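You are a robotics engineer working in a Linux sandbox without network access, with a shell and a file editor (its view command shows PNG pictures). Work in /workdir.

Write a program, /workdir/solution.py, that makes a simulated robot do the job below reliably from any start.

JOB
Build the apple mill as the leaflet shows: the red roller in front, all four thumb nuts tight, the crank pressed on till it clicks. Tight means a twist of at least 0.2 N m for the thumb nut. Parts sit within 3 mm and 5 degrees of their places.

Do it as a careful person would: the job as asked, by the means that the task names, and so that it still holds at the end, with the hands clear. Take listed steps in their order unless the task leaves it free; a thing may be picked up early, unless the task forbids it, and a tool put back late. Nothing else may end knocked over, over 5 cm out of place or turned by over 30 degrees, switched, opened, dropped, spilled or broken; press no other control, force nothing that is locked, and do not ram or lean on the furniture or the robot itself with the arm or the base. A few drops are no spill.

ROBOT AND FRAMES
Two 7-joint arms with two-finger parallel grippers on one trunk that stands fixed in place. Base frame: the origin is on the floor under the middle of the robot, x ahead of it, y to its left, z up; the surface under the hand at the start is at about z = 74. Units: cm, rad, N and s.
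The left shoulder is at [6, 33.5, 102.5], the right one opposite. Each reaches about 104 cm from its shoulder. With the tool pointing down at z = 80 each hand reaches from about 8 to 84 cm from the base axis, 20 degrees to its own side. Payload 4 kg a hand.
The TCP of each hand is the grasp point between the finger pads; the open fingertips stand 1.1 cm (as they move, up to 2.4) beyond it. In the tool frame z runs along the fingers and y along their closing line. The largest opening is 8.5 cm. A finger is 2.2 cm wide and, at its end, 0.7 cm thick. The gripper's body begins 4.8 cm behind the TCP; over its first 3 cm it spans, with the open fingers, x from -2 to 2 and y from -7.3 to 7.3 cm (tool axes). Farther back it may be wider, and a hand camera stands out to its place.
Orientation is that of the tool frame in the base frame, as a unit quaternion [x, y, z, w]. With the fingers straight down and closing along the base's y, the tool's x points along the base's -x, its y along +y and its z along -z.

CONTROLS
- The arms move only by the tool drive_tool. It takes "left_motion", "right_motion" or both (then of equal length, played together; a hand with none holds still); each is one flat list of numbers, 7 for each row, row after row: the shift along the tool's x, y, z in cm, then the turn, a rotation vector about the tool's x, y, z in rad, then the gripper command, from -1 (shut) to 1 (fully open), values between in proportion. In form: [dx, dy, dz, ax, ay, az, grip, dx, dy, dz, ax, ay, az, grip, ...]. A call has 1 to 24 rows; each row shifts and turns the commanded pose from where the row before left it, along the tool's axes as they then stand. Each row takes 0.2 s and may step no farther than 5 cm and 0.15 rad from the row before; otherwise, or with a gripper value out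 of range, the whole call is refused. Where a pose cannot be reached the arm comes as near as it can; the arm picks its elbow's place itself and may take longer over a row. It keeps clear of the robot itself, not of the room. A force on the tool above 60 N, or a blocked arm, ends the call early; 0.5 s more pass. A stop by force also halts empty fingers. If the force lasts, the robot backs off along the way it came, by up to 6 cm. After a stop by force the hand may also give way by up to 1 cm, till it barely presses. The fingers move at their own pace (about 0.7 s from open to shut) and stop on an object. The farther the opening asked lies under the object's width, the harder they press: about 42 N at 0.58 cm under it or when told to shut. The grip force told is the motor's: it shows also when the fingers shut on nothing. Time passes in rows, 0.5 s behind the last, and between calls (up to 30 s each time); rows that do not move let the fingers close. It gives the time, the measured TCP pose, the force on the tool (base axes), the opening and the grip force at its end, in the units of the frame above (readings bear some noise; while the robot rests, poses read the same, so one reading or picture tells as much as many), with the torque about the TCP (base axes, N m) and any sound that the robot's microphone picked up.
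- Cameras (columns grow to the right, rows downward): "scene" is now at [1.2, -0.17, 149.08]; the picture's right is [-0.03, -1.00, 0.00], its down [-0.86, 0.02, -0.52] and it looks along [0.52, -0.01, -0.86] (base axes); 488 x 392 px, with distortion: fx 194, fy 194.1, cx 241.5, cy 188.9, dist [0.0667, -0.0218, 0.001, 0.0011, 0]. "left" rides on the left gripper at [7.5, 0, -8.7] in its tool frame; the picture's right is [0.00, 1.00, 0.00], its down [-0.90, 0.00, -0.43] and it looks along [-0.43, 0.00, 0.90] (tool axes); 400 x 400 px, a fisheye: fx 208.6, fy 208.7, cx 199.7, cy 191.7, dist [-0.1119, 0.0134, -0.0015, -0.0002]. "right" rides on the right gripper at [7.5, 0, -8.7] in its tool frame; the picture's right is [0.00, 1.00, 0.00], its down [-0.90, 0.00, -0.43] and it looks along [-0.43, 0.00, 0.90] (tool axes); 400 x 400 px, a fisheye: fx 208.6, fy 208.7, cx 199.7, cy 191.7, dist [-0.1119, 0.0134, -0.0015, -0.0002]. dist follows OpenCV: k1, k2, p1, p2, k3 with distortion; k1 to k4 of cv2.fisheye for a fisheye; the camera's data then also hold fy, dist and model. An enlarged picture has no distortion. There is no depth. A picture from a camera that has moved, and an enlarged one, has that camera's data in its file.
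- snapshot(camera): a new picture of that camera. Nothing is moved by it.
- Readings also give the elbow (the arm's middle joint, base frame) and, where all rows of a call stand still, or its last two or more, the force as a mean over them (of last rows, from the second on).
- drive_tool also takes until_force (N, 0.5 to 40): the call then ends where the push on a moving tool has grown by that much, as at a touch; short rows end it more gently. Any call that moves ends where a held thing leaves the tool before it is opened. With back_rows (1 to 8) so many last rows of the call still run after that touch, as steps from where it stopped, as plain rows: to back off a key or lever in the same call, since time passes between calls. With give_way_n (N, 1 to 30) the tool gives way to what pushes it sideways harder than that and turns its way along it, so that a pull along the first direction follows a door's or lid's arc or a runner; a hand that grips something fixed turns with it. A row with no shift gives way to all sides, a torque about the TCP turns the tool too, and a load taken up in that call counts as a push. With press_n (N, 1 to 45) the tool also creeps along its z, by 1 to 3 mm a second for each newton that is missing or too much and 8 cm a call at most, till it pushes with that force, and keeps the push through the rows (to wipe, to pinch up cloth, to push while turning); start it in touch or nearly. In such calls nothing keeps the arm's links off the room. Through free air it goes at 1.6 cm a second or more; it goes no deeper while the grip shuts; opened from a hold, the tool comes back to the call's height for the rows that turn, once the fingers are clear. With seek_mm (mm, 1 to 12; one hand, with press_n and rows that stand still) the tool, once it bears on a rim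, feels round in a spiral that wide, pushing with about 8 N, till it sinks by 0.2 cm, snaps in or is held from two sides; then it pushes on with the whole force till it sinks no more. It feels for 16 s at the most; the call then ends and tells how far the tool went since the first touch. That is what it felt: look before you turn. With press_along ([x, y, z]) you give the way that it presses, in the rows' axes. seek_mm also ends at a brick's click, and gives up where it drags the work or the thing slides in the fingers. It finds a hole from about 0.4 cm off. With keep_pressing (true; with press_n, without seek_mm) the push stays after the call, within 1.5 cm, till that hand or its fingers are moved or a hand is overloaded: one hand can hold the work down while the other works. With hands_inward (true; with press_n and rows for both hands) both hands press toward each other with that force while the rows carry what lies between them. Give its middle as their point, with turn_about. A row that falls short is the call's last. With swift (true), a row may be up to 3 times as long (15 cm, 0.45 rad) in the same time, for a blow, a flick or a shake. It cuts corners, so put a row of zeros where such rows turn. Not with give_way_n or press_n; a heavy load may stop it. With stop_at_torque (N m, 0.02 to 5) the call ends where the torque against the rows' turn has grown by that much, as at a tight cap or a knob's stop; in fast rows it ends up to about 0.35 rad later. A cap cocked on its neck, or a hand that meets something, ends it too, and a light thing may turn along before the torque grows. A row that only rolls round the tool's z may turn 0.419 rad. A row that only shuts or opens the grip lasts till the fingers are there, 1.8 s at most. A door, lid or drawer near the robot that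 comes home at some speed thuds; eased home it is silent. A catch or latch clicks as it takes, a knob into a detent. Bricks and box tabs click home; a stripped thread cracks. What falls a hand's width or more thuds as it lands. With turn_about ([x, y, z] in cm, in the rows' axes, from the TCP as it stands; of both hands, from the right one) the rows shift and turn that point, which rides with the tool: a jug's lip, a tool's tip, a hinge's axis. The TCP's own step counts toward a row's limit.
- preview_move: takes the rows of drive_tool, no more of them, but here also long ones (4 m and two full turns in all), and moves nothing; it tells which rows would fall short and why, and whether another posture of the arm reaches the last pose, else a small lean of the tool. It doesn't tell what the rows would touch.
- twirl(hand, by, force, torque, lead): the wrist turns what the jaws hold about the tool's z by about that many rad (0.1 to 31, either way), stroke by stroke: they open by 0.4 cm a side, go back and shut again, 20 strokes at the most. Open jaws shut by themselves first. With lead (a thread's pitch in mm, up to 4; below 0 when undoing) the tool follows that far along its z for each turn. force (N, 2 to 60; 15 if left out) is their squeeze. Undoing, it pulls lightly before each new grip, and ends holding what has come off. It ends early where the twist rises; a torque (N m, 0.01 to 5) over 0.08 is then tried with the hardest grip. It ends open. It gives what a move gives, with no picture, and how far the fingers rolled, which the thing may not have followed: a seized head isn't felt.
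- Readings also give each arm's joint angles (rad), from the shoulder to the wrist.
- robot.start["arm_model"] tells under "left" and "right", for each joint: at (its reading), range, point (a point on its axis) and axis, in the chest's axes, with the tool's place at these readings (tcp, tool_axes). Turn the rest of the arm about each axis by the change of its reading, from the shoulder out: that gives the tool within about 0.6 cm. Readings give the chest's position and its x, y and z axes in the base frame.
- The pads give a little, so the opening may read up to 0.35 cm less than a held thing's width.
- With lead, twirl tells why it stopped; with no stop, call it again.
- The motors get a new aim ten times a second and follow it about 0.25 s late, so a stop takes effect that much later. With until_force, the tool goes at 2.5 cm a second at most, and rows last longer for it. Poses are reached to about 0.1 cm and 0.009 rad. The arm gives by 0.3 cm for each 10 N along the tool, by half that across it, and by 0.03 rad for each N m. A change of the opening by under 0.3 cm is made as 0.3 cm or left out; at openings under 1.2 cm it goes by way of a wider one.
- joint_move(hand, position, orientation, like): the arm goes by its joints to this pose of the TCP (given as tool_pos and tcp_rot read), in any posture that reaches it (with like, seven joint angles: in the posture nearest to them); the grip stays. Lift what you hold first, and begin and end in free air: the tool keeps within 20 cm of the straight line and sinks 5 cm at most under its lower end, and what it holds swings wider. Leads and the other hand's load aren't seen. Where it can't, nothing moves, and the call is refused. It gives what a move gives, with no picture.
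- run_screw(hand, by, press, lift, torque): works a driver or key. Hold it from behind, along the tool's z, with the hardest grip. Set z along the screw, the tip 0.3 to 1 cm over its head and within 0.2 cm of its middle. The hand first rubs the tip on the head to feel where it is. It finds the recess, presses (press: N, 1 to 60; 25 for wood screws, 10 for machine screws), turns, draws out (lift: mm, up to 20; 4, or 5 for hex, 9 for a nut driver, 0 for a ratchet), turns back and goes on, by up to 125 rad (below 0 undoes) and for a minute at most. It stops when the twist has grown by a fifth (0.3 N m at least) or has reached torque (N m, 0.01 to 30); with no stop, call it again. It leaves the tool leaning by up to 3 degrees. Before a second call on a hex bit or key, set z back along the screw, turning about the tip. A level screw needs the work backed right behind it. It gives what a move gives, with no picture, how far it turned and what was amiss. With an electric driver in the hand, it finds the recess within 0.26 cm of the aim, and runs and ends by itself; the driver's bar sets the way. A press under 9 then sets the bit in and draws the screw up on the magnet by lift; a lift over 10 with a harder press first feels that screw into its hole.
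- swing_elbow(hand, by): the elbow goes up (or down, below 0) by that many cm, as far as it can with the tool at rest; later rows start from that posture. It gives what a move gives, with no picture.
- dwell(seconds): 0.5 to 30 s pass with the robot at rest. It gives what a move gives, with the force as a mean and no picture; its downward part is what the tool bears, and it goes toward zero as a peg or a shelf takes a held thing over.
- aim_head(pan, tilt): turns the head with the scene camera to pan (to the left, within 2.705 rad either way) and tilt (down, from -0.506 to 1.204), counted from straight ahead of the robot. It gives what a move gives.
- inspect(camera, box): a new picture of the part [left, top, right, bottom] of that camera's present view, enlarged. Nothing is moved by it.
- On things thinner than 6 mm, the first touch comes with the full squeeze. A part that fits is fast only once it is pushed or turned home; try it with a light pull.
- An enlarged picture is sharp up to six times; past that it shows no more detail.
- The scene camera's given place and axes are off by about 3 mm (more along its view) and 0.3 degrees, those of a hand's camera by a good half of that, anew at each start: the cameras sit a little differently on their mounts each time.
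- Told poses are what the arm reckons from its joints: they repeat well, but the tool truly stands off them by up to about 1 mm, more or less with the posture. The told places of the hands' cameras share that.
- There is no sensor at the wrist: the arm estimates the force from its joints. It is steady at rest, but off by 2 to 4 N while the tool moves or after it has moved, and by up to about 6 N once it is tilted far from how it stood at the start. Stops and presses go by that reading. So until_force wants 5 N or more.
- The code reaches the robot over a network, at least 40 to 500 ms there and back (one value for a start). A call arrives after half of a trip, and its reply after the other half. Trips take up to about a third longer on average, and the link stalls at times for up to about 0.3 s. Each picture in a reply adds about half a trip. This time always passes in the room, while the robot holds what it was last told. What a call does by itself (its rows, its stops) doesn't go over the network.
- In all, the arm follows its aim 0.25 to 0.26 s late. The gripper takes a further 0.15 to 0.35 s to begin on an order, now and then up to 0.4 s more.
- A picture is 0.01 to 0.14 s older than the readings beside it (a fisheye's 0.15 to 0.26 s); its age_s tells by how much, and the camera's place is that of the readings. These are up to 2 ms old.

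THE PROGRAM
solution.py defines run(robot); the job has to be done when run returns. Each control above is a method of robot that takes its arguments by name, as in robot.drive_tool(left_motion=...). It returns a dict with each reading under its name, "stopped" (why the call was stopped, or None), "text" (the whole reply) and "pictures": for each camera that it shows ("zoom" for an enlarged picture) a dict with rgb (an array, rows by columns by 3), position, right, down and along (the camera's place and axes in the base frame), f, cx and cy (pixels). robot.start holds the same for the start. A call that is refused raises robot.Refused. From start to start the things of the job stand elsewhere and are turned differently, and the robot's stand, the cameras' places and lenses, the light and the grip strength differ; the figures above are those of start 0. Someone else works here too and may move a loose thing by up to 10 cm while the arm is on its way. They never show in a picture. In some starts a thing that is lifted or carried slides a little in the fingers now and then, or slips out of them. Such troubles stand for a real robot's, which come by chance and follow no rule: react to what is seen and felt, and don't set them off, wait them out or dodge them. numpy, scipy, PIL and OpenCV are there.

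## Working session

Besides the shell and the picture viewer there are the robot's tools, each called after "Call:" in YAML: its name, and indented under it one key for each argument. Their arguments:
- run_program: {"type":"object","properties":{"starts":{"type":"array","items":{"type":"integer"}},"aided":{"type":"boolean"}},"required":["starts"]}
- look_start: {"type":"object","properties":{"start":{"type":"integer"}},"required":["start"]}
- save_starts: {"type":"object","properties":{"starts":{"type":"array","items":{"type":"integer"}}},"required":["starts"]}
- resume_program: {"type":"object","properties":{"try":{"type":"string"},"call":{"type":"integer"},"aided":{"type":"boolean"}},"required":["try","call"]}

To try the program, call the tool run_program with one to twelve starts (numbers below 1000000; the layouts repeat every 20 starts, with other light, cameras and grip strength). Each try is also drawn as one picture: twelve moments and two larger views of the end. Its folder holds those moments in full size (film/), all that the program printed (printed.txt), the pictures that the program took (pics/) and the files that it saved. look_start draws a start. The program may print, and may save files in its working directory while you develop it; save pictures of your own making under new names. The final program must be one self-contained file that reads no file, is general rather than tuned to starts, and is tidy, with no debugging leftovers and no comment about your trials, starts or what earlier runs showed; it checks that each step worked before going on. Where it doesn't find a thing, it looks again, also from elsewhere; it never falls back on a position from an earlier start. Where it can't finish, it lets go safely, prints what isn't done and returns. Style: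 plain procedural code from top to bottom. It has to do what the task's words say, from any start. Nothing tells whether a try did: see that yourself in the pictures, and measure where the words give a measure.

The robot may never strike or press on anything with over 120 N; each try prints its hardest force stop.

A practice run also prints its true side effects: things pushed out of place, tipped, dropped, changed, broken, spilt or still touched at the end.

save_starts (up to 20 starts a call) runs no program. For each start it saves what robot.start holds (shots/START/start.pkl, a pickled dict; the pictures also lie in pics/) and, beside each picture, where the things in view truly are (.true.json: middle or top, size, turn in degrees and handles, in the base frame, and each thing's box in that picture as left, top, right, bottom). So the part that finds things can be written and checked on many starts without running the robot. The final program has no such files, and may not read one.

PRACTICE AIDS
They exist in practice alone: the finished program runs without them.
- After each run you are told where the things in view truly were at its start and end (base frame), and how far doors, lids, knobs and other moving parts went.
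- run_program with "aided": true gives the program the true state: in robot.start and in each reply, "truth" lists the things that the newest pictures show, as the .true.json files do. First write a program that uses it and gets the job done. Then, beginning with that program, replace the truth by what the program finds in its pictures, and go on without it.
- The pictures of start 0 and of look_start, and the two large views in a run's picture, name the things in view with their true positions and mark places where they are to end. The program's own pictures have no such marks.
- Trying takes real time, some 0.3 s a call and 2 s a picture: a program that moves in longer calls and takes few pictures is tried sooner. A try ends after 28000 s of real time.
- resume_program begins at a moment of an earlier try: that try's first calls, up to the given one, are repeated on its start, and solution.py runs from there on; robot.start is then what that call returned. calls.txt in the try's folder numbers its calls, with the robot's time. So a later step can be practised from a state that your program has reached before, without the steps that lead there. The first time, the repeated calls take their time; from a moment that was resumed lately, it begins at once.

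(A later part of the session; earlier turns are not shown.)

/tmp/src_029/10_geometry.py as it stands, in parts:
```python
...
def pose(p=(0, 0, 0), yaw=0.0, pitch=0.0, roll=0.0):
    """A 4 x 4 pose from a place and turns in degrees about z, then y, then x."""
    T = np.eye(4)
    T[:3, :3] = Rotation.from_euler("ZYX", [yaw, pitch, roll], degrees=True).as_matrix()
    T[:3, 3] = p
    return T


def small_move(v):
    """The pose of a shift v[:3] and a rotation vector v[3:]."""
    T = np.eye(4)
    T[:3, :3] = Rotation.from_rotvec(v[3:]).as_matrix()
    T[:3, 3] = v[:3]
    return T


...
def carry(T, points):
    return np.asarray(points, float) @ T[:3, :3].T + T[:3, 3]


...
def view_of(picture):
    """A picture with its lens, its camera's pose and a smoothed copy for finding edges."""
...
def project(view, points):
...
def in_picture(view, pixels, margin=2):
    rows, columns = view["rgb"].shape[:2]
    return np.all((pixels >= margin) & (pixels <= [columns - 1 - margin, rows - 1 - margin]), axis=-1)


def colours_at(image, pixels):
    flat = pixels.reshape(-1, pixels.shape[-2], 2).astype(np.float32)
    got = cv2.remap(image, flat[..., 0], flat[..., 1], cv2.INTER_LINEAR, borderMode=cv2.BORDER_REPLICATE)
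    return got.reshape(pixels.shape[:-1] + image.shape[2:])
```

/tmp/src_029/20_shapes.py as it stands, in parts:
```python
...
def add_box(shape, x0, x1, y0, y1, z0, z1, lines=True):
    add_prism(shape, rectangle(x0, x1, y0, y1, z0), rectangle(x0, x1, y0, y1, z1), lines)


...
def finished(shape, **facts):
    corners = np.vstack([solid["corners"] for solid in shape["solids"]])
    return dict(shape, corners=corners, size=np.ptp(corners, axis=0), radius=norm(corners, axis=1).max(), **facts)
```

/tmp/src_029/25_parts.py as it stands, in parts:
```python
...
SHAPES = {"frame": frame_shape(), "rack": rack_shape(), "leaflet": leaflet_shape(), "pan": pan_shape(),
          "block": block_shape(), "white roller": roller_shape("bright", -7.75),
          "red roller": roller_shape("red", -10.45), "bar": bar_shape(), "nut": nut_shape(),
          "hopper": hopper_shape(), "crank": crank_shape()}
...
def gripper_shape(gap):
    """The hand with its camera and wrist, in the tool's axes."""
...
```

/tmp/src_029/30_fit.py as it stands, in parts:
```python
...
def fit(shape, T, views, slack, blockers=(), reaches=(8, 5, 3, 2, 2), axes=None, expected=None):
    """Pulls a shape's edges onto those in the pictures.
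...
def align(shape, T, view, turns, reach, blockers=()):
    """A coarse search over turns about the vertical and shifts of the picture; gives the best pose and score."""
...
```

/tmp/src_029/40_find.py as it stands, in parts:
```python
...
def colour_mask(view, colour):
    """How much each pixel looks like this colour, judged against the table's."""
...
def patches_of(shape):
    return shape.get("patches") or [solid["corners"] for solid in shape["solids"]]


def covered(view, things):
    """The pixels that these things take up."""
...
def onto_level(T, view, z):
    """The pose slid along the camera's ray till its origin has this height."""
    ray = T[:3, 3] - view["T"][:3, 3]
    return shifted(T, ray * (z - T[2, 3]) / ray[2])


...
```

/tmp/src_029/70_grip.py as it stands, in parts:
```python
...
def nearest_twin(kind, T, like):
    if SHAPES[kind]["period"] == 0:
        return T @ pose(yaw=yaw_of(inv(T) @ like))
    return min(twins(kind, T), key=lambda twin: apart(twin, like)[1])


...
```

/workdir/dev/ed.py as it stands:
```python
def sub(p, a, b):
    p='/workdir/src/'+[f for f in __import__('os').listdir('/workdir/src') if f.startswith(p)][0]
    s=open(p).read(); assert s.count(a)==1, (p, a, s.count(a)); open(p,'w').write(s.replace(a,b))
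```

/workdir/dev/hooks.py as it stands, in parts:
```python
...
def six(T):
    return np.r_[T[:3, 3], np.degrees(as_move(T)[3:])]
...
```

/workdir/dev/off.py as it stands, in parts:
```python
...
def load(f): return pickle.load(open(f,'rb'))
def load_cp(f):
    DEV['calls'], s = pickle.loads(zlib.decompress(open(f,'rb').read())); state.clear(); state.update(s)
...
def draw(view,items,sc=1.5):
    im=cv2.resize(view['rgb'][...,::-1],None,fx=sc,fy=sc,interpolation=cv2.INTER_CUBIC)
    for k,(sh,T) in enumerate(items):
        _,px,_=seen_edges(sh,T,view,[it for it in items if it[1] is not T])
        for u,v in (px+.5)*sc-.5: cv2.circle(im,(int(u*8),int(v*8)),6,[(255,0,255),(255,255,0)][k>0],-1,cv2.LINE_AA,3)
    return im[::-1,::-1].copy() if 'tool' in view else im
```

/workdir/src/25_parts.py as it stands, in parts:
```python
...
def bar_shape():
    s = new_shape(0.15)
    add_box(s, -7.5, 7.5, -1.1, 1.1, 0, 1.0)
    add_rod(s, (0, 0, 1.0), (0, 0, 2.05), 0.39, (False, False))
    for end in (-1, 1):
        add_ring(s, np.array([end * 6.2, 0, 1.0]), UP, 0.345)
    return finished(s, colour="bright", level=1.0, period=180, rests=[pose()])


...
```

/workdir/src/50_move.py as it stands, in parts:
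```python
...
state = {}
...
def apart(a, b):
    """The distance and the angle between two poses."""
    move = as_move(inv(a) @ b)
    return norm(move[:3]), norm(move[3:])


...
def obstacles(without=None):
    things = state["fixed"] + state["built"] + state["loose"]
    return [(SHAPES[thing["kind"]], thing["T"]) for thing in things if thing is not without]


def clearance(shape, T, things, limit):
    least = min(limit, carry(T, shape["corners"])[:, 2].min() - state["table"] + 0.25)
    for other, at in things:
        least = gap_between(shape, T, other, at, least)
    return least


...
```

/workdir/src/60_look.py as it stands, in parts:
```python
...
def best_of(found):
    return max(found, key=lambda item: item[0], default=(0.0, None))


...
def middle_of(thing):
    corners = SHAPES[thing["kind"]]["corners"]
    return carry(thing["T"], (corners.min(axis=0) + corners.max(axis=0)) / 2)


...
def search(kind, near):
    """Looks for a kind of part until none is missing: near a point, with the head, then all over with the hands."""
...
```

```bash
cd /workdir && cat > src/45_cloud.py <<'E'
# ---------------------------------------------------------------- finding parts that lie askew

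def known_scene(view, things):
    """For each pixel: how far ahead the nearest known solid is, and its number."""
    rows, columns = view["rgb"].shape[:2]
    u, v = np.meshgrid((np.arange(columns) - view["cx"]) / view["f"], (np.arange(rows) - view["cy"]) / view["f"])
    rays = np.dstack([u, v, np.ones_like(u)])
    depth, number = np.full(u.shape, 1e3, np.float32), np.zeros(u.shape, int)
    for k, (solid, T) in enumerate([(solid, T) for shape, T in things for solid in shape["solids"]], 1):
        there = covered(view, [(dict(solids=[solid]), T)]) > 0
        planes = solid["planes"] @ inv(T) @ view["T"]
        rate = rays[there] @ planes[:, :3].T
        enter = np.where(rate < 0, -planes[:, 3] / np.minimum(rate, -1e-9), 0).max(axis=1)
        number[there] = np.where(enter < depth[there], k, number[there])
        depth[there] = np.minimum(enter, depth[there])
    return depth, number


def colour_cloud(kind, views, points, things):
    """For a grid of points: how well the pictures agree that something unknown of a part's colour is there."""
    votes, voters = 0.0, 1.5
    for view in views:
        depth, number = known_scene(view, things + view["blockers"])
        mask = colour_mask(view, SHAPES[kind]["colour"])
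        usual = (np.bincount(number.ravel(), mask.ravel()) / np.maximum(np.bincount(number.ravel()), 1))[number]
        said = cv2.GaussianBlur((mask * (1 - usual) - (1 - mask)).astype(np.float32), (0, 0), 1.0)
        pixels = project(view, points.reshape(-1, 3)).reshape(points.shape[:-1] + (2,))
        seen = in_picture(view, pixels) & (carry(inv(view["T"]), points)[..., 2] < colours_at(depth, pixels))
        votes, voters = votes + seen * colours_at(said, pixels), voters + seen
    return votes / voters


def grid_of(low, high, step):
    return np.stack(np.meshgrid(*[np.arange(a, b, step) for a, b in zip(low, high)], indexing="ij"), axis=-1)
E
cat > dev/smp.py <<'E'
import sys,os,re
exec(open('/workdir/dev/off.py').read())
def note(*a): pass
def load_sample(f):
    S=load(f); n=os.path.basename(f).split('_')[1]
    load_cp(os.path.dirname(f)+'/cp_%s_sample.bin'%n); state.update(failed=[])
    for k in ('wide','close'):
        vs=[]
        for v in S[k]:
            w=view_of(v); w['T']=v['T']; w['blockers']=[(gripper_shape(8.5)['sight'],v['tool'])]; vs.append(w)
        S[k]=vs
    S['name']=f.split('/')[1][4:]+'/'+n+' '+S['kind']
    return S
def samples(pat=''):
    return [f for f in sorted(glob.glob('runs/030_start*/*.smp')) if re.search(pat,f)]
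E
cat > /tmp/a.py <<'E'
exec(open('/workdir/dev/smp.py').read())
from scipy.ndimage import uniform_filter
for f in samples(sys.argv[1]):
    S=load_sample(f); kind=S['kind']
    if not S['truth'] or S['truth'][0]['centre'][2]<70: continue
    t0=time.time(); spot=S['spot']; low=np.r_[spot[:2]-18,state['table']+0.2]
    P=grid_of(low,low+(36,36,17),0.5); C=colour_cloud(kind,S['wide'],P,obstacles())
    F=uniform_filter(C,3); out=[]
    for _ in range(3):
        i=np.unravel_index(F.argmax(),F.shape); p=P[i]
        out.append('%.2f d%.1f g%.1f'%(F[i],norm(p-S['truth'][0]['centre']),min(norm(p-g) for g in S['gone']))); F[norm(P-p,axis=-1)<max(SHAPES[kind]['size'].max()*0.7,3)]=-1
    print(S['name'],len(S['wide']),'off %.0f'%np.abs(spot-S['truth'][0]['centre'])[:2].max(),out,'%.0fs'%(time.time()-t0),flush=True)
E
(python3 /tmp/a.py 'block|nut' > /tmp/c1 2>&1 & python3 /tmp/a.py 'bar|crank|roller|hopper' > /tmp/c2 2>&1; wait); cat /tmp/c1 /tmp/c2
```

```text
start0/214 block 5 off 10 ['0.75 d0.7 g0.7', '0.63 d13.0 g13.0', '0.06 d12.8 g12.8'] 1s
start0/294 block 5 off 30 ['0.72 d12.5 g1.2', '0.62 d32.3 g23.5', '0.26 d13.9 g2.1'] 1s
start1/238 block 5 off 18 ['0.70 d0.8 g0.8', '0.19 d2.4 g2.4', '0.05 d30.3 g30.3'] 1s
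start1/315 block 5 off 7 ['0.72 d0.2 g0.2', '0.20 d2.9 g2.9', '0.09 d24.3 g24.3'] 1s
start1/403 block 5 off 1 ['0.75 d13.8 g0.4', '0.55 d0.8 g0.8', '0.08 d10.6 g3.2'] 1s
start10/449 nut 5 off 16 ['0.62 d0.3 g0.3', '0.47 d42.3 g42.3', '0.35 d39.1 g39.1'] 1s
start2/443 nut 5 off 12 ['0.62 d0.4 g0.4', '0.45 d30.9 g23.5', '0.45 d26.5 g21.5'] 1s
start2/512 nut 5 off 4 ['0.52 d0.4 g0.4', '0.52 d13.6 g0.3', '0.40 d22.3 g22.3'] 1s
start2/593 nut 5 off 15 ['0.55 d0.8 g0.8', '0.53 d14.0 g14.0', '0.41 d10.9 g10.9'] 1s
start3/213 block 5 off 2 ['0.59 d1.1 g1.1', '0.32 d2.0 g2.0', '0.01 d18.7 g18.7'] 1s
start3/285 block 5 off 6 ['0.76 d0.6 g0.6', '0.66 d15.1 g1.2', '0.31 d15.8 g2.0'] 1s
start4/229 block 5 off 9 ['0.50 d0.6 g0.6', '0.00 d10.0 g10.0', '0.00 d15.8 g15.8'] 1s
start4/299 block 5 off 8 ['0.51 d1.8 g0.7', '0.14 d3.5 g3.3', '0.05 d2.8 g2.8'] 1s
start4/375 block 5 off 5 ['0.72 d0.5 g0.5', '0.55 d14.7 g0.5', '0.32 d17.2 g1.1'] 1s
start5/546 nut 5 off 14 ['0.51 d3.3 g3.3', '0.44 d38.5 g26.4', '0.43 d31.0 g19.5'] 1s
start6/218 block 5 off 24 ['0.01 d37.9 g37.9', '0.00 d37.8 g37.8', '0.00 d45.4 g45.4'] 1s
start6/316 block 5 off 9 ['0.58 d0.8 g0.8', '0.05 d26.8 g26.8', '0.01 d9.9 g9.9'] 1s
start6/384 block 5 off 13 ['0.68 d0.9 g0.9', '0.37 d15.2 g0.9', '0.01 d17.5 g10.1'] 1s
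start7/453 nut 5 off 7 ['0.53 d14.3 g14.3', '0.53 d10.2 g10.2', '0.53 d0.7 g0.7'] 1s
start7/525 nut 5 off 21 ['0.55 d27.3 g0.7', '0.47 d25.6 g14.9', '0.47 d31.7 g9.4'] 1s
start8/205 block 5 off 0 ['0.67 d0.4 g0.4', '0.05 d5.9 g5.9', '0.01 d19.6 g19.6'] 1s
start8/299 block 5 off 4 ['0.68 d15.9 g0.6', '0.34 d0.6 g0.6', '0.07 d2.9 g2.9'] 1s
start8/376 block 5 off 11 ['0.76 d0.1 g0.1', '0.72 d10.6 g0.3', '0.36 d14.4 g0.7'] 1s
start9/204 block 5 off 7 ['0.71 d0.7 g0.7', '0.18 d2.9 g2.9', '0.05 d5.9 g5.9'] 0s
start9/283 block 5 off 6 ['0.63 d19.5 g0.7', '0.63 d1.1 g1.1', '0.39 d2.0 g2.0'] 0s
start9/358 block 5 off 9 ['0.76 d0.6 g0.6', '0.71 d9.8 g0.7', '0.17 d17.9 g17.9'] 0s
start0/361 white roller 5 off 0 ['0.33 d3.2 g3.2', '0.16 d11.9 g11.7', '0.16 d14.6 g14.6'] 0s
start0/443 red roller 5 off 4 ['0.57 d5.3 g5.3', '0.08 d10.2 g10.2', '0.00 d25.7 g23.7'] 0s
start1/475 white roller 5 off 1 ['0.46 d4.0 g4.0', '0.31 d6.9 g6.6', '0.30 d15.6 g15.6'] 0s
start1/544 red roller 5 off 1 ['0.59 d1.8 g1.8', '0.00 d24.2 g22.3', '0.00 d24.6 g9.2'] 1s
start10/382 bar 5 off 27 ['0.22 d36.2 g36.2', '0.18 d44.5 g44.5', '0.14 d41.8 g41.8'] 1s
start10/657 crank 5 off 6 ['0.64 d3.1 g3.1', '0.34 d18.0 g18.0', '0.10 d4.8 g4.8'] 1s
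start10/728 hopper 5 off 38 ['0.60 d41.0 g0.5', '0.37 d48.2 g27.8', '0.27 d43.7 g15.5'] 1s
start11/364 bar 5 off 9 ['0.69 d3.0 g3.0', '0.28 d26.9 g26.9', '0.10 d28.1 g28.1'] 1s
start11/477 crank 5 off 9 ['0.74 d3.2 g3.2', '0.18 d5.0 g4.0', '0.01 d23.9 g22.0'] 1s
start11/552 hopper 5 off 28 ['0.58 d16.7 g3.5', '0.47 d34.7 g20.6', '0.37 d23.4 g6.8'] 1s
start2/372 bar 5 off 4 ['0.69 d4.4 g4.4', '0.49 d6.3 g6.3', '0.37 d17.7 g17.7'] 1s
start2/688 crank 5 off 7 ['0.72 d4.4 g4.4', '0.21 d4.3 g3.2', '0.02 d20.0 g20.0'] 1s
start2/755 hopper 5 off 26 ['0.64 d22.1 g5.3', '0.59 d39.6 g2.7', '0.55 d29.7 g3.9'] 1s
start3/366 white roller 5 off 7 ['0.57 d2.3 g2.3', '0.25 d11.5 g11.5', '0.24 d15.6 g15.6'] 1s
start3/438 red roller 5 off 6 ['0.51 d5.5 g5.5', '0.12 d9.6 g9.6', '0.00 d24.2 g3.7'] 1s
start4/451 white roller 5 off 5 ['0.40 d4.8 g4.8', '0.26 d20.4 g17.5', '0.24 d7.2 g2.5'] 1s
start4/535 red roller 5 off 5 ['0.69 d4.5 g4.5', '0.00 d29.5 g21.9', '0.00 d10.0 g9.0'] 1s
start5/424 bar 5 off 19 ['0.71 d1.4 g1.4', '0.21 d21.6 g21.6', '0.17 d15.6 g15.6'] 1s
start5/669 crank 5 off 34 ['0.76 d30.9 g8.2', '0.10 d34.6 g8.1', '0.03 d47.6 g23.9'] 1s
start5/739 hopper 5 off 27 ['0.63 d24.6 g6.8', '0.63 d16.7 g6.0', '0.63 d16.2 g11.7'] 1s
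start6/451 white roller 5 off 0 ['0.40 d2.9 g2.9', '0.24 d8.2 g8.2', '0.22 d18.2 g18.2'] 1s
start6/523 red roller 5 off 4 ['0.51 d5.7 g5.7', '0.19 d10.4 g6.5', '0.00 d25.5 g23.6'] 1s
start7/376 bar 5 off 4 ['0.71 d4.4 g4.4', '0.57 d6.2 g6.2', '0.36 d19.1 g19.1'] 1s
start7/633 crank 5 off 8 ['0.69 d4.2 g4.2', '0.32 d3.6 g3.6', '0.03 d21.7 g20.2'] 0s
start7/704 hopper 5 off 33 ['0.67 d34.2 g3.6', '0.63 d39.3 g0.5', '0.37 d23.5 g7.2'] 0s
start8/458 white roller 5 off 1 ['0.47 d4.4 g4.4', '0.27 d9.6 g7.9', '0.25 d24.7 g10.4'] 0s
start8/537 red roller 5 off 1 ['0.48 d2.2 g2.2', '0.00 d24.6 g24.6', '0.00 d15.7 g7.5'] 1s
start9/449 white roller 5 off 0 ['0.42 d4.2 g4.2', '0.40 d24.5 g15.6', '0.21 d15.3 g15.3'] 1s
start9/530 red roller 5 off 9 ['0.60 d2.0 g2.0', '0.26 d13.7 g13.7', '0.00 d23.1 g23.1'] 0s
```

```bash
cd /workdir && cat >> src/45_cloud.py <<'E'


def filling(shape, n, rng):
    """Points spread through the coloured bulk of a shape."""
    hulls = [ConvexHull(corners) for corners in shape.get("bulk") or patches_of(shape)]
    points = rng.uniform(shape["corners"].min(axis=0), shape["corners"].max(axis=0), (40 * n, 3))
    inside = np.any([(points @ hull.equations[:, :3].T + hull.equations[:, 3]).max(axis=1) < 0 for hull in hulls], axis=0)
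    return points[inside][:n]


def poses_in_cloud(shape, cloud, low, step, start):
    """Lets a swarm of poses creep into the cloud; gives the best ones that differ from each other."""
    rng, n = np.random.default_rng(0), 600
    points = filling(shape, 150, rng)
    middle, reach = points.mean(axis=0), shape["size"].max() / 2

    def worth(places, turns):
        cells = (np.einsum("nij,pj->inp", turns.as_matrix(), points - middle) + (places - low).T[:, :, None]) / step
        return map_coordinates(cloud, cells, order=1, cval=-1.0).mean(axis=1)

    places, turns = start + rng.normal(0, reach / 3, (n, 3)), Rotation.from_quat(rng.normal(size=(n, 4)))
    scores = worth(places, turns)
    for size in np.geomspace(0.4, 0.03, 120):
        tried = places + rng.normal(0, size * reach / 2, (n, 3)), Rotation.from_rotvec(rng.normal(0, size, (n, 3))) * turns
        now = worth(*tried)
        better = (now > scores)[:, None]
        places, scores = np.where(better, tried[0], places), np.maximum(now, scores)
        turns = Rotation.from_quat(np.where(better, tried[1].as_quat(), turns.as_quat()))
    chosen = []
    for i in np.argsort(-scores):
        T = small_move(np.r_[places[i], turns[i].as_rotvec()]) @ pose(-middle)
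        if len(chosen) < 40 and not any(np.less(apart(nearest_twin_of(shape, T, other), other), (reach / 4, 0.35)).all() for other in chosen):
            chosen.append(T)
    return chosen


def nearest_twin_of(shape, T, like):
    return nearest_twin([k for k in SHAPES if SHAPES[k] is shape][0], T, like)


def fit_anyhow(kind, views, start, things):
    """The pose of a part near a point, at any height and tilt, from pictures from several sides; and a score."""
    shape = SHAPES[kind]
    half = shape["size"].max() + 1
    step = half / 30
    cloud = colour_cloud(kind, views, grid_of(start - half, start + half, step), things)
    found = []
    for T in poses_in_cloud(shape, cloud, start - half, step, start):
        T, edges, _ = fit(shape, T, views, (1, 1, 1, 0.5, 0.5, 0.5), things, (14, 10, 8, 5, 3, 2), pose(T[:3, 3]))
        found.append((edges, T))
    return sorted(found, key=lambda item: -item[0])
E
python3 - <<'PY'
import sys; sys.path.insert(0,'/workdir/dev')
from ed import sub
sub('00','from scipy.optimize','from scipy.ndimage import map_coordinates, uniform_filter\nfrom scipy.optimize')
sub('25','rests=[pose()], patches=[rim])','rests=[pose()], patches=[rim], bulk=[np.vstack([foot, rim])])')
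sub('25','''rests=[pose()], patches=[rim, s["solids"][-1]["corners"]])''','''rests=[pose()], patches=[rim, handle],
                    bulk=[np.vstack([rim * [1, 1, 0], rim]), handle])''')
sub('25','''    add_box(s, -10.92, -6.5, -1.07, 1.07, 3.2, 4.58)
''','''    add_box(s, -10.92, -6.5, -1.07, 1.07, 3.2, 4.58)
    handle = s["solids"][-1]["corners"]
''')
PY
cat > /tmp/a.py <<'E'
exec(open('/workdir/dev/smp.py').read())
for f in samples(sys.argv[1]):
    S=load_sample(f); kind=S['kind']
    if not S['truth'] or S['truth'][0]['centre'][2]<70: continue
    t0=time.time(); tr=S['truth'][0]; c=np.array(tr['centre']); h=SHAPES[kind]['size'].max()/2
    P=grid_of(c-h,c+h,0.5); F=uniform_filter(colour_cloud(kind,S['close'],P,obstacles()),3); start=P[np.unravel_index(F.argmax(),F.shape)]
    R=fit_anyhow(kind,S['close'],start,obstacles())
    def d(T): return norm(middle_of(dict(kind=kind,T=T))-c)
    e,T=R[0]
    print(S['name'],len(S['close']),'true',tr['yaw'],tr['tilt'],'| %.2f d%.1f tilt %.0f clear %.2f'%(e,d(T),np.degrees(np.arccos(T[2,2])),clearance(SHAPES[kind],T,obstacles(),1.0)),'|',' '.join('%.2f/%.1f'%(e,d(T)) for e,T in R[1:8:2]),'%.0fs'%(time.time()-t0),flush=True)
    cv2.imwrite('/tmp/fit_%s.jpg'%S['name'].replace('/','_').replace(' ',''),np.hstack([draw(v,[(SHAPES[kind],T)]+obstacles(),0.8) for v in S['close']]))
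E
(timeout 570 python3 /tmp/a.py 'block|nut' > /tmp/c1 2>&1 & timeout 570 python3 /tmp/a.py 'bar|crank|roller|hopper' > /tmp/c2 2>&1; wait); cat /tmp/c1 /tmp/c2
```

```text
start0/214 block 5 true 77.0 0 | 0.71 d0.1 tilt 0 clear 0.27 | 0.71/0.1 0.71/0.1 0.71/0.1 0.60/0.1 7s
start0/294 block 5 true 161.0 90 | 0.58 d0.1 tilt 90 clear 0.32 | 0.58/0.1 0.57/0.1 0.57/0.1 0.57/0.1 8s
start1/238 block 5 true 56.0 90 | 0.68 d0.1 tilt 91 clear 0.25 | 0.68/0.1 0.68/0.1 0.68/0.1 0.42/0.7 9s
start1/315 block 5 true 112.0 0 | 0.57 d0.1 tilt 1 clear 0.29 | 0.57/0.1 0.40/0.1 0.40/0.1 0.29/0.2 5s
start1/403 block 5 true 150.0 0 | 0.73 d0.1 tilt 1 clear 0.05 | 0.72/0.1 0.70/0.1 0.57/0.1 0.57/0.1 7s
start10/449 nut 5 true -161.0 90 | 0.57 d0.2 tilt 90 clear 0.23 | 0.56/0.2 0.43/0.6 0.42/0.6 0.26/0.3 6s
start2/443 nut 5 true -141.0 90 | 0.57 d0.1 tilt 90 clear 0.24 | 0.57/0.1 0.57/0.1 0.43/0.6 0.43/0.6 5s
start2/512 nut 5 true -108.0 0 | 0.65 d0.1 tilt 1 clear 0.33 | 0.43/0.5 0.28/0.3 0.24/0.3 0.23/0.5 6s
start2/593 nut 5 true -79.0 180 | 0.30 d0.5 tilt 53 clear -0.61 | 0.27/0.4 0.26/0.4 0.26/0.3 0.25/0.3 7s
start3/213 block 5 true -109.0 90 | 0.79 d0.1 tilt 90 clear 0.21 | 0.79/0.1 0.78/0.1 0.70/0.1 0.70/0.1 8s
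start3/285 block 5 true -143.0 90 | 0.82 d0.1 tilt 90 clear 0.28 | 0.82/0.1 0.82/0.1 0.81/0.1 0.44/0.1 8s
start4/229 block 5 true 122.0 90 | 0.66 d0.1 tilt 90 clear 0.09 | 0.66/0.1 0.65/0.1 0.65/0.1 0.65/0.1 9s
start4/299 block 5 true 89.0 122 | 0.33 d0.7 tilt 112 clear 0.03 | 0.31/0.9 0.27/0.9 0.24/1.2 0.23/1.1 8s
start4/375 block 5 true 94.0 70 | 0.69 d0.1 tilt 69 clear 0.02 | 0.69/0.1 0.68/0.1 0.68/0.1 0.68/0.1 8s
start5/546 nut 5 true -72.0 0 | 0.60 d3.1 tilt 90 clear 0.18 | 0.60/3.1 0.60/3.1 0.59/3.1 0.49/3.5 7s
start6/218 block 5 true 144.0 180 | 0.58 d0.0 tilt 179 clear 0.34 | 0.58/0.0 0.57/0.0 0.57/0.0 0.39/0.2 6s
start6/316 block 5 true -140.0 90 | 0.64 d0.0 tilt 89 clear 0.29 | 0.64/0.0 0.64/0.0 0.64/0.0 0.45/0.6 8s
start6/384 block 5 true -178.0 180 | 0.48 d0.1 tilt 179 clear 0.28 | 0.48/0.1 0.48/0.1 0.48/0.1 0.48/0.1 8s
start7/453 nut 5 true -172.0 180 | 0.28 d0.5 tilt 56 clear -0.60 | 0.27/0.2 0.27/0.5 0.25/0.2 0.24/0.4 7s
start7/525 nut 5 true -2.0 0 | 0.64 d0.2 tilt 1 clear 0.31 | 0.64/0.2 0.28/0.2 0.27/0.5 0.25/0.3 7s
start8/205 block 5 true -51.0 0 | 0.66 d0.2 tilt 2 clear 0.27 | 0.66/0.2 0.66/0.2 0.49/0.2 0.38/0.1 7s
start8/299 block 5 true -21.0 90 | 0.64 d0.1 tilt 90 clear 0.11 | 0.64/0.1 0.63/0.1 0.43/0.2 0.41/0.6 8s
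start8/376 block 5 true 131.0 90 | 0.80 d0.0 tilt 90 clear 0.17 | 0.79/0.0 0.79/0.0 0.53/0.0 0.49/0.2 8s
start9/204 block 5 true -46.0 90 | 0.69 d0.0 tilt 90 clear 0.24 | 0.69/0.0 0.69/0.0 0.69/0.0 0.69/0.0 9s
start9/283 block 5 true 2.0 52 | 0.63 d0.1 tilt 53 clear 0.25 | 0.61/0.1 0.61/0.1 0.48/0.1 0.48/0.1 8s
start9/358 block 5 true -161.0 90 | 0.67 d0.1 tilt 90 clear 0.24 | 0.67/0.1 0.67/0.1 0.67/0.1 0.66/0.1 9s
start0/361 white roller 5 true 0.0 90 | 0.78 d0.1 tilt 38 clear -0.05 | 0.77/0.1 0.76/0.1 0.63/0.2 0.61/0.2 9s
start0/443 red roller 5 true 2.0 90 | 0.71 d0.1 tilt 121 clear -0.08 | 0.71/0.1 0.70/0.1 0.70/0.1 0.70/0.1 9s
start1/475 white roller 5 true 20.0 100 | 0.72 d0.0 tilt 166 clear -0.15 | 0.72/0.0 0.72/0.0 0.72/0.0 0.72/0.0 10s
start1/544 red roller 5 true -168.0 86 | 0.76 d0.1 tilt 53 clear -0.11 | 0.76/0.1 0.76/0.1 0.76/0.1 0.76/0.1 9s
start10/382 bar 5 true -33.0 0 | 0.88 d0.1 tilt 1 clear 0.27 | 0.88/0.1 0.87/1.0 0.87/1.0 0.71/1.9 10s
start10/657 crank 5 true 175.0 90 | 0.80 d0.1 tilt 177 clear 0.31 | 0.79/0.1 0.44/2.8 0.38/4.3 0.32/4.6 10s
start10/728 hopper 5 true 123.0 175 | 0.20 d5.8 tilt 91 clear -8.64 | 0.19/5.8 0.16/5.6 0.15/6.6 0.14/5.8 14s
start11/364 bar 5 true 94.0 169 | 0.89 d0.1 tilt 169 clear -0.38 | 0.89/0.1 0.86/1.0 0.86/1.0 0.73/1.7 10s
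start11/477 crank 5 true 90.0 135 | 0.73 d0.2 tilt 52 clear 0.30 | 0.35/1.3 0.32/1.9 0.29/1.2 0.29/4.3 11s
start11/552 hopper 5 true 125.0 180 | 0.17 d6.2 tilt 85 clear -9.53 | 0.15/5.2 0.15/4.6 0.14/5.2 0.14/6.5 16s
start2/372 bar 5 true -78.0 23 | 0.89 d0.1 tilt 23 clear 0.02 | 0.88/1.1 0.69/1.0 0.61/1.0 0.52/0.7 8s
start2/688 crank 5 true -21.0 98 | 0.73 d0.2 tilt 8 clear 0.16 | 0.73/0.2 0.52/1.1 0.46/3.2 0.43/3.6 11s
start2/755 hopper 4 true -52.0 180 | 0.48 d15.4 tilt 119 clear -4.85 | 0.47/15.3 0.47/16.0 0.46/15.4 0.45/16.6 9s
start3/366 white roller 5 true -179.0 90 | 0.82 d0.1 tilt 80 clear -0.19 | 0.82/0.1 0.82/0.1 0.81/0.1 0.81/0.1 8s
start3/438 red roller 5 true 104.0 86 | 0.78 d0.0 tilt 17 clear -0.07 | 0.77/0.0 0.77/0.0 0.77/0.0 0.77/0.0 10s
start4/451 white roller 5 true 93.0 122 | 0.59 d0.1 tilt 111 clear 0.01 | 0.55/0.2 0.53/0.2 0.51/0.4 0.45/0.6 8s
start4/535 red roller 5 true 90.0 90 | 0.42 d5.7 tilt 114 clear -10.87 | 0.40/5.3 0.40/6.5 0.39/5.1 0.38/5.5 8s
start5/424 bar 5 true 42.0 0 | 0.90 d0.1 tilt 2 clear -0.55 | 0.90/0.1 0.90/0.1 0.89/1.0 0.72/1.8 10s
start5/669 crank 5 true -161.0 90 | 0.19 d14.3 tilt 37 clear -2.31 | 0.11/16.1 0.10/15.2 0.09/17.3 0.09/15.8 3s
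start5/739 hopper 5 true -5.0 0 | 0.25 d19.7 tilt 125 clear -6.49 | 0.24/17.7 0.23/19.5 0.22/18.9 0.22/18.3 7s
start6/451 white roller 5 true 0.0 90 | 0.70 d0.1 tilt 113 clear -0.17 | 0.70/0.1 0.69/0.1 0.68/0.1 0.68/0.1 8s
start6/523 red roller 4 true -175.0 90 | 0.68 d0.1 tilt 113 clear -0.07 | 0.68/0.1 0.68/0.1 0.68/0.1 0.67/0.1 7s
start7/376 bar 5 true -6.0 0 | 0.91 d1.0 tilt 179 clear -0.77 | 0.91/0.1 0.91/0.1 0.91/1.0 0.90/0.1 10s
start7/633 crank 5 true -3.0 90 | 0.75 d0.1 tilt 3 clear 0.32 | 0.74/0.1 0.74/0.1 0.50/0.4 0.43/2.7 11s
start7/704 hopper 5 true 100.0 180 | 0.27 d5.4 tilt 96 clear -7.41 | 0.24/8.0 0.21/4.2 0.20/6.6 0.15/3.6 14s
start8/458 white roller 4 true -41.0 82 | 0.66 d0.1 tilt 114 clear -0.15 | 0.66/0.1 0.66/0.1 0.66/0.1 0.65/0.1 7s
start8/537 red roller 5 true -178.0 90 | 0.64 d0.1 tilt 117 clear -0.23 | 0.64/0.1 0.64/0.1 0.64/0.1 0.64/0.1 9s
start9/449 white roller 4 true 4.0 90 | 0.73 d0.1 tilt 88 clear -0.12 | 0.73/0.1 0.73/0.1 0.72/0.1 0.71/0.1 7s
start9/530 red roller 5 true -48.0 69 | 0.71 d0.1 tilt 21 clear -0.20 | 0.71/0.1 0.71/0.1 0.71/0.1 0.71/0.1 9s
```

```bash
cd /workdir && python3 - <<'E'
import cv2,numpy as np
ims=[cv2.imread('/tmp/fit_%s.jpg'%n) for n in ('start11_552hopper','start7_704hopper','start2_593nut','start4_299block')]
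w=max(i.shape[1] for i in ims)
cv2.imwrite('/tmp/m.png',np.vstack([np.pad(i,((0,0),(0,w-i.shape[1]),(0,0))) for i in ims]))
E
```

```text
(no output)
```

View /tmp/m.png

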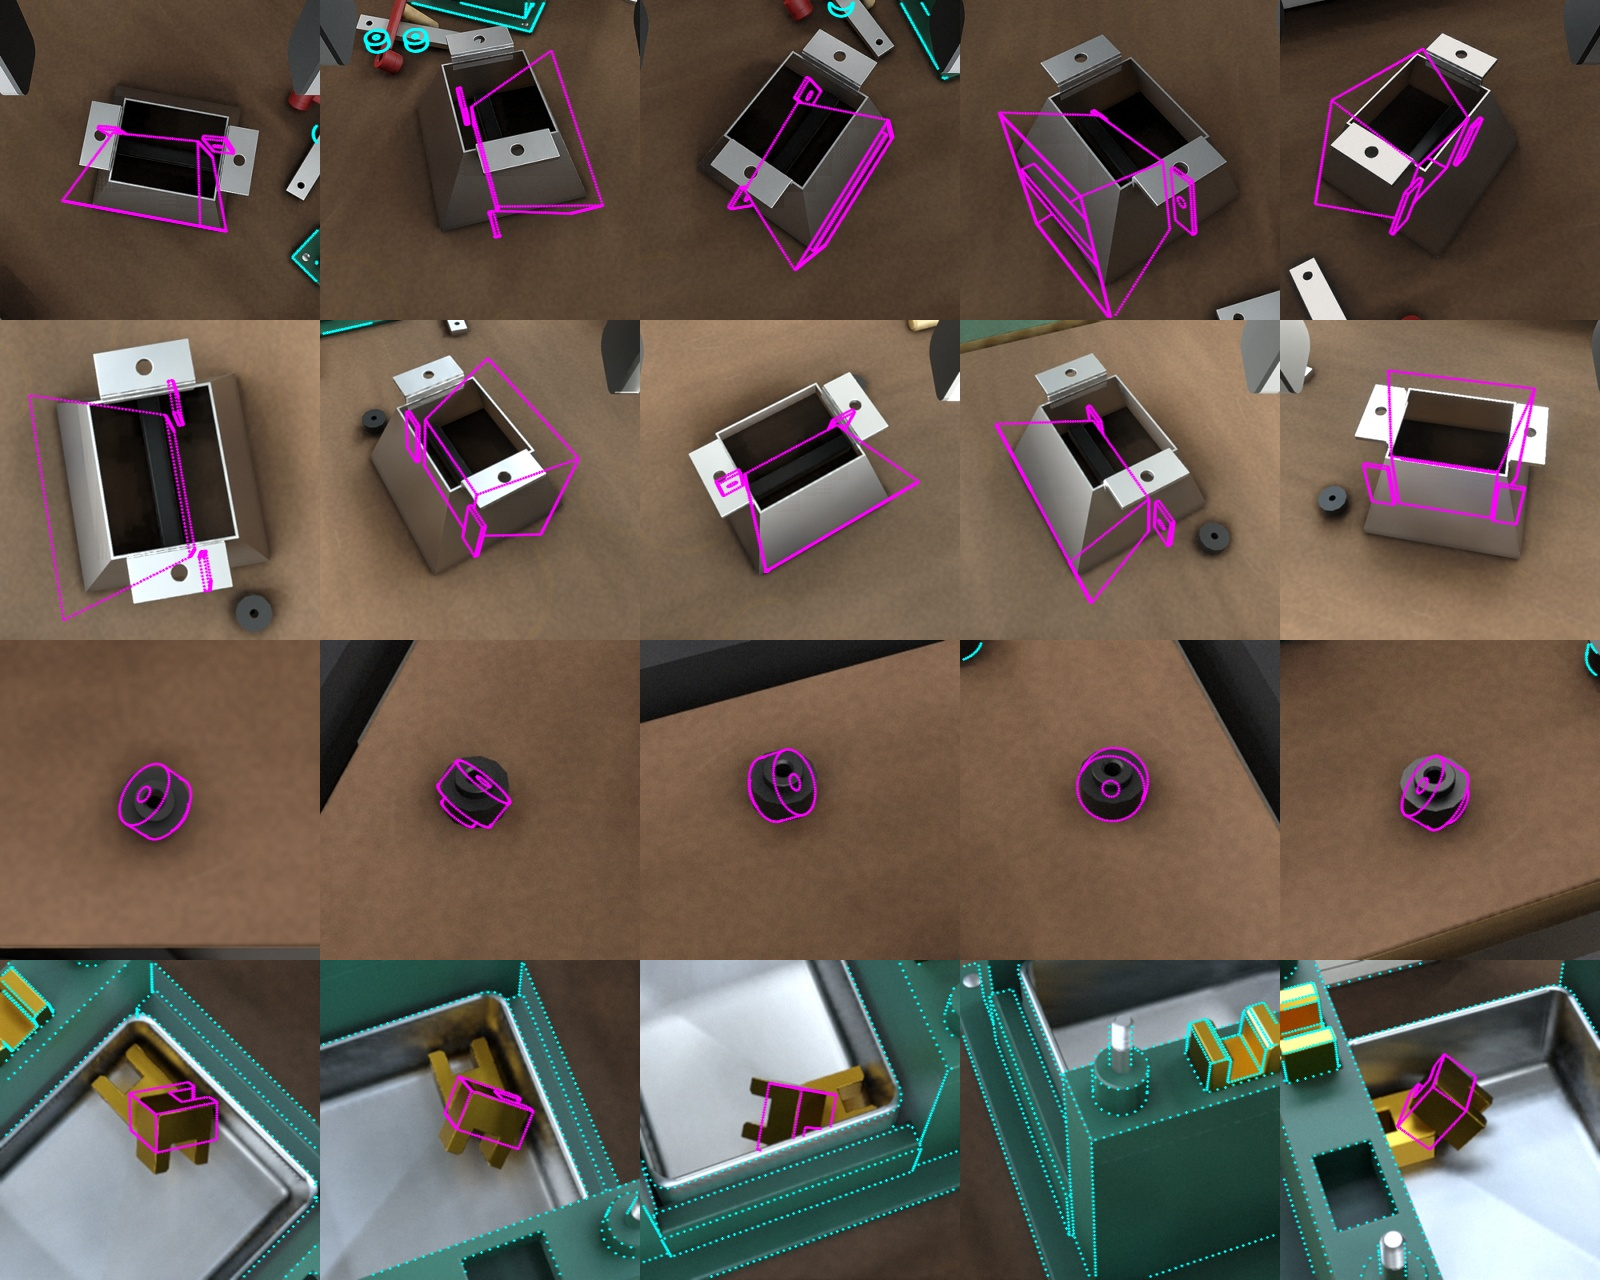

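```bash
cd /workdir && python3 - <<'PY'
import sys,re; sys.path.insert(0,'/workdir/dev')
from ed import sub
s=open('src/45_cloud.py').read()
s=s[:s.index('def poses_in_cloud')]+'''def poses_in_cloud(kind, views, near, things):
    """Lets a swarm of poses creep into the cloud of a part's colour; gives the best ones that differ from each other."""
    shape, rng, n = SHAPES[kind], np.random.default_rng(0), 600
    points, size = filling(shape, 150, rng), shape["size"].max()
    middle, low, step = points.mean(axis=0), near - size - 1, (size + 1) / 30
    grid = grid_of(low, near + size + 1, step)
    cloud = np.where(grid[..., 2] > state["table"], colour_cloud(kind, views, grid, things), -1.0)

    def worth(places, turns):
        cells = (np.einsum("nij,pj->inp", turns.as_matrix(), points - middle) + (places - low).T[:, :, None]) / step
        return map_coordinates(cloud, cells, order=1, cval=-1.0).mean(axis=1)

    places, turns = near + rng.normal(0, size / 6, (n, 3)), Rotation.from_quat(rng.normal(size=(n, 4)))
    scores = worth(places, turns)
    for stride in np.geomspace(0.4, 0.03, 120):
        moved = places + rng.normal(0, stride * size / 4, (n, 3))
        turned = Rotation.from_rotvec(rng.normal(0, stride, (n, 3))) * turns
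        now = worth(moved, turned)
        better = (now > scores)[:, None]
        places, scores = np.where(better, moved, places), np.maximum(now, scores)
        turns = Rotation.from_quat(np.where(better, turned.as_quat(), turns.as_quat()))
    chosen = []
    for i in np.argsort(-scores):
        T = small_move(np.r_[places[i], turns[i].as_rotvec()]) @ pose(-middle)
        alike = (np.less(apart(nearest_twin(kind, T, other), other), (size / 8, 0.35)).all() for other in chosen)
        if len(chosen) < 50 and not any(alike):
            chosen.append(T)
    return chosen


def fit_anyhow(kind, views, near, things):
    """The pose of a part near a point, at any height and tilt, from pictures from several sides; and how well it fits."""
    shape, starts, found = SHAPES[kind], poses_in_cloud(kind, views, near, things), []
    for rest, view in product(shape["rests"] + shape.get("tipped", []), views[:2]):
        T = pose(np.r_[near[:2] - middle_of(dict(kind=kind, T=rest))[:2], state["table"]]) @ rest
        starts.append(onto_level(align(shape, T, view, range(0, 360, 6), 60, things)[0], view, T[2, 3]))
    for start in starts:
        T, edges, count = fit(shape, start, views, (1, 1, 1, 0.5, 0.5, 0.5), things, (14, 10, 8, 5, 3, 2))
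        if count > 60 and norm(middle_of(dict(kind=kind, T=T)) - near) < shape["size"].max():
            found.append((edges + 0.25 * np.clip(clearance(shape, T, things, 0.0) + 0.15, -0.4, 0.0), T))
    score, T = best_of(found)
    if T is not None and "roller" in kind:
        T = max((T @ pose(pitch=spin) for spin in range(360)), key=lambda spun: spun[2, 2])
    return score, T
'''
open('src/45_cloud.py','w').write(s)

# tipped rests
sub('25','''rests=[pose()], patches=[rim, handle],
                    bulk=''','''rests=[pose()], patches=[rim, handle], tipped=tipped,
                    bulk=''')
sub('25','''    handle = s["solids"][-1]["corners"]
''','''    handle = s["solids"][-1]["corners"]
    tipped = [pose((-2.5, 0, 6.49), pitch=90), pose((0, 2.5, 4.78), roll=90), pose((0, 0, 4.94), roll=180)]
''')
sub('25','''colour="bright", level=1.0, period=180, rests=[pose()])''','''colour="bright", level=1.0, period=180, rests=[pose()], tipped=[pose((0, 0.5, 1.1), roll=90)])''')
sub('25','''    return finished(s, colour="grey", level=9.5, period=180, rests=[pose()], patches=[rim], bulk=[np.vstack([foot, rim])])''',
'''    tipped = [pose((0, 4.8, 7.7), roll=91), pose((-4.8, 0, 3.4), pitch=69.6), pose((0, 0, 9.52), roll=180)]
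    return finished(s, colour="grey", level=9.5, period=180, rests=[pose()], patches=[rim], tipped=tipped,
                    bulk=[np.vstack([foot, rim])])''')
PY
cat > /tmp/b.py <<'E'
exec(open('/workdir/dev/off.py').read())
for k,s in SHAPES.items():
    for r in s.get('rests',[])+s.get('tipped',[]):
        z=np.sort(carry(r,s['corners'])[:,2]); print(k,six(r),z[:8:2], z[[10,16]])
E
python3 /tmp/b.py | grep -E "pan|hopper|bar"
```

```text
Traceback (most recent call last):
  File "/tmp/b.py", line 4, in <module>
    z=np.sort(carry(r,s['corners'])[:,2]); print(k,six(r),z[:8:2], z[[10,16]])
                                                                   ~^^^^^^^^^
IndexError: index 10 is out of bounds for axis 0 with size 6
```

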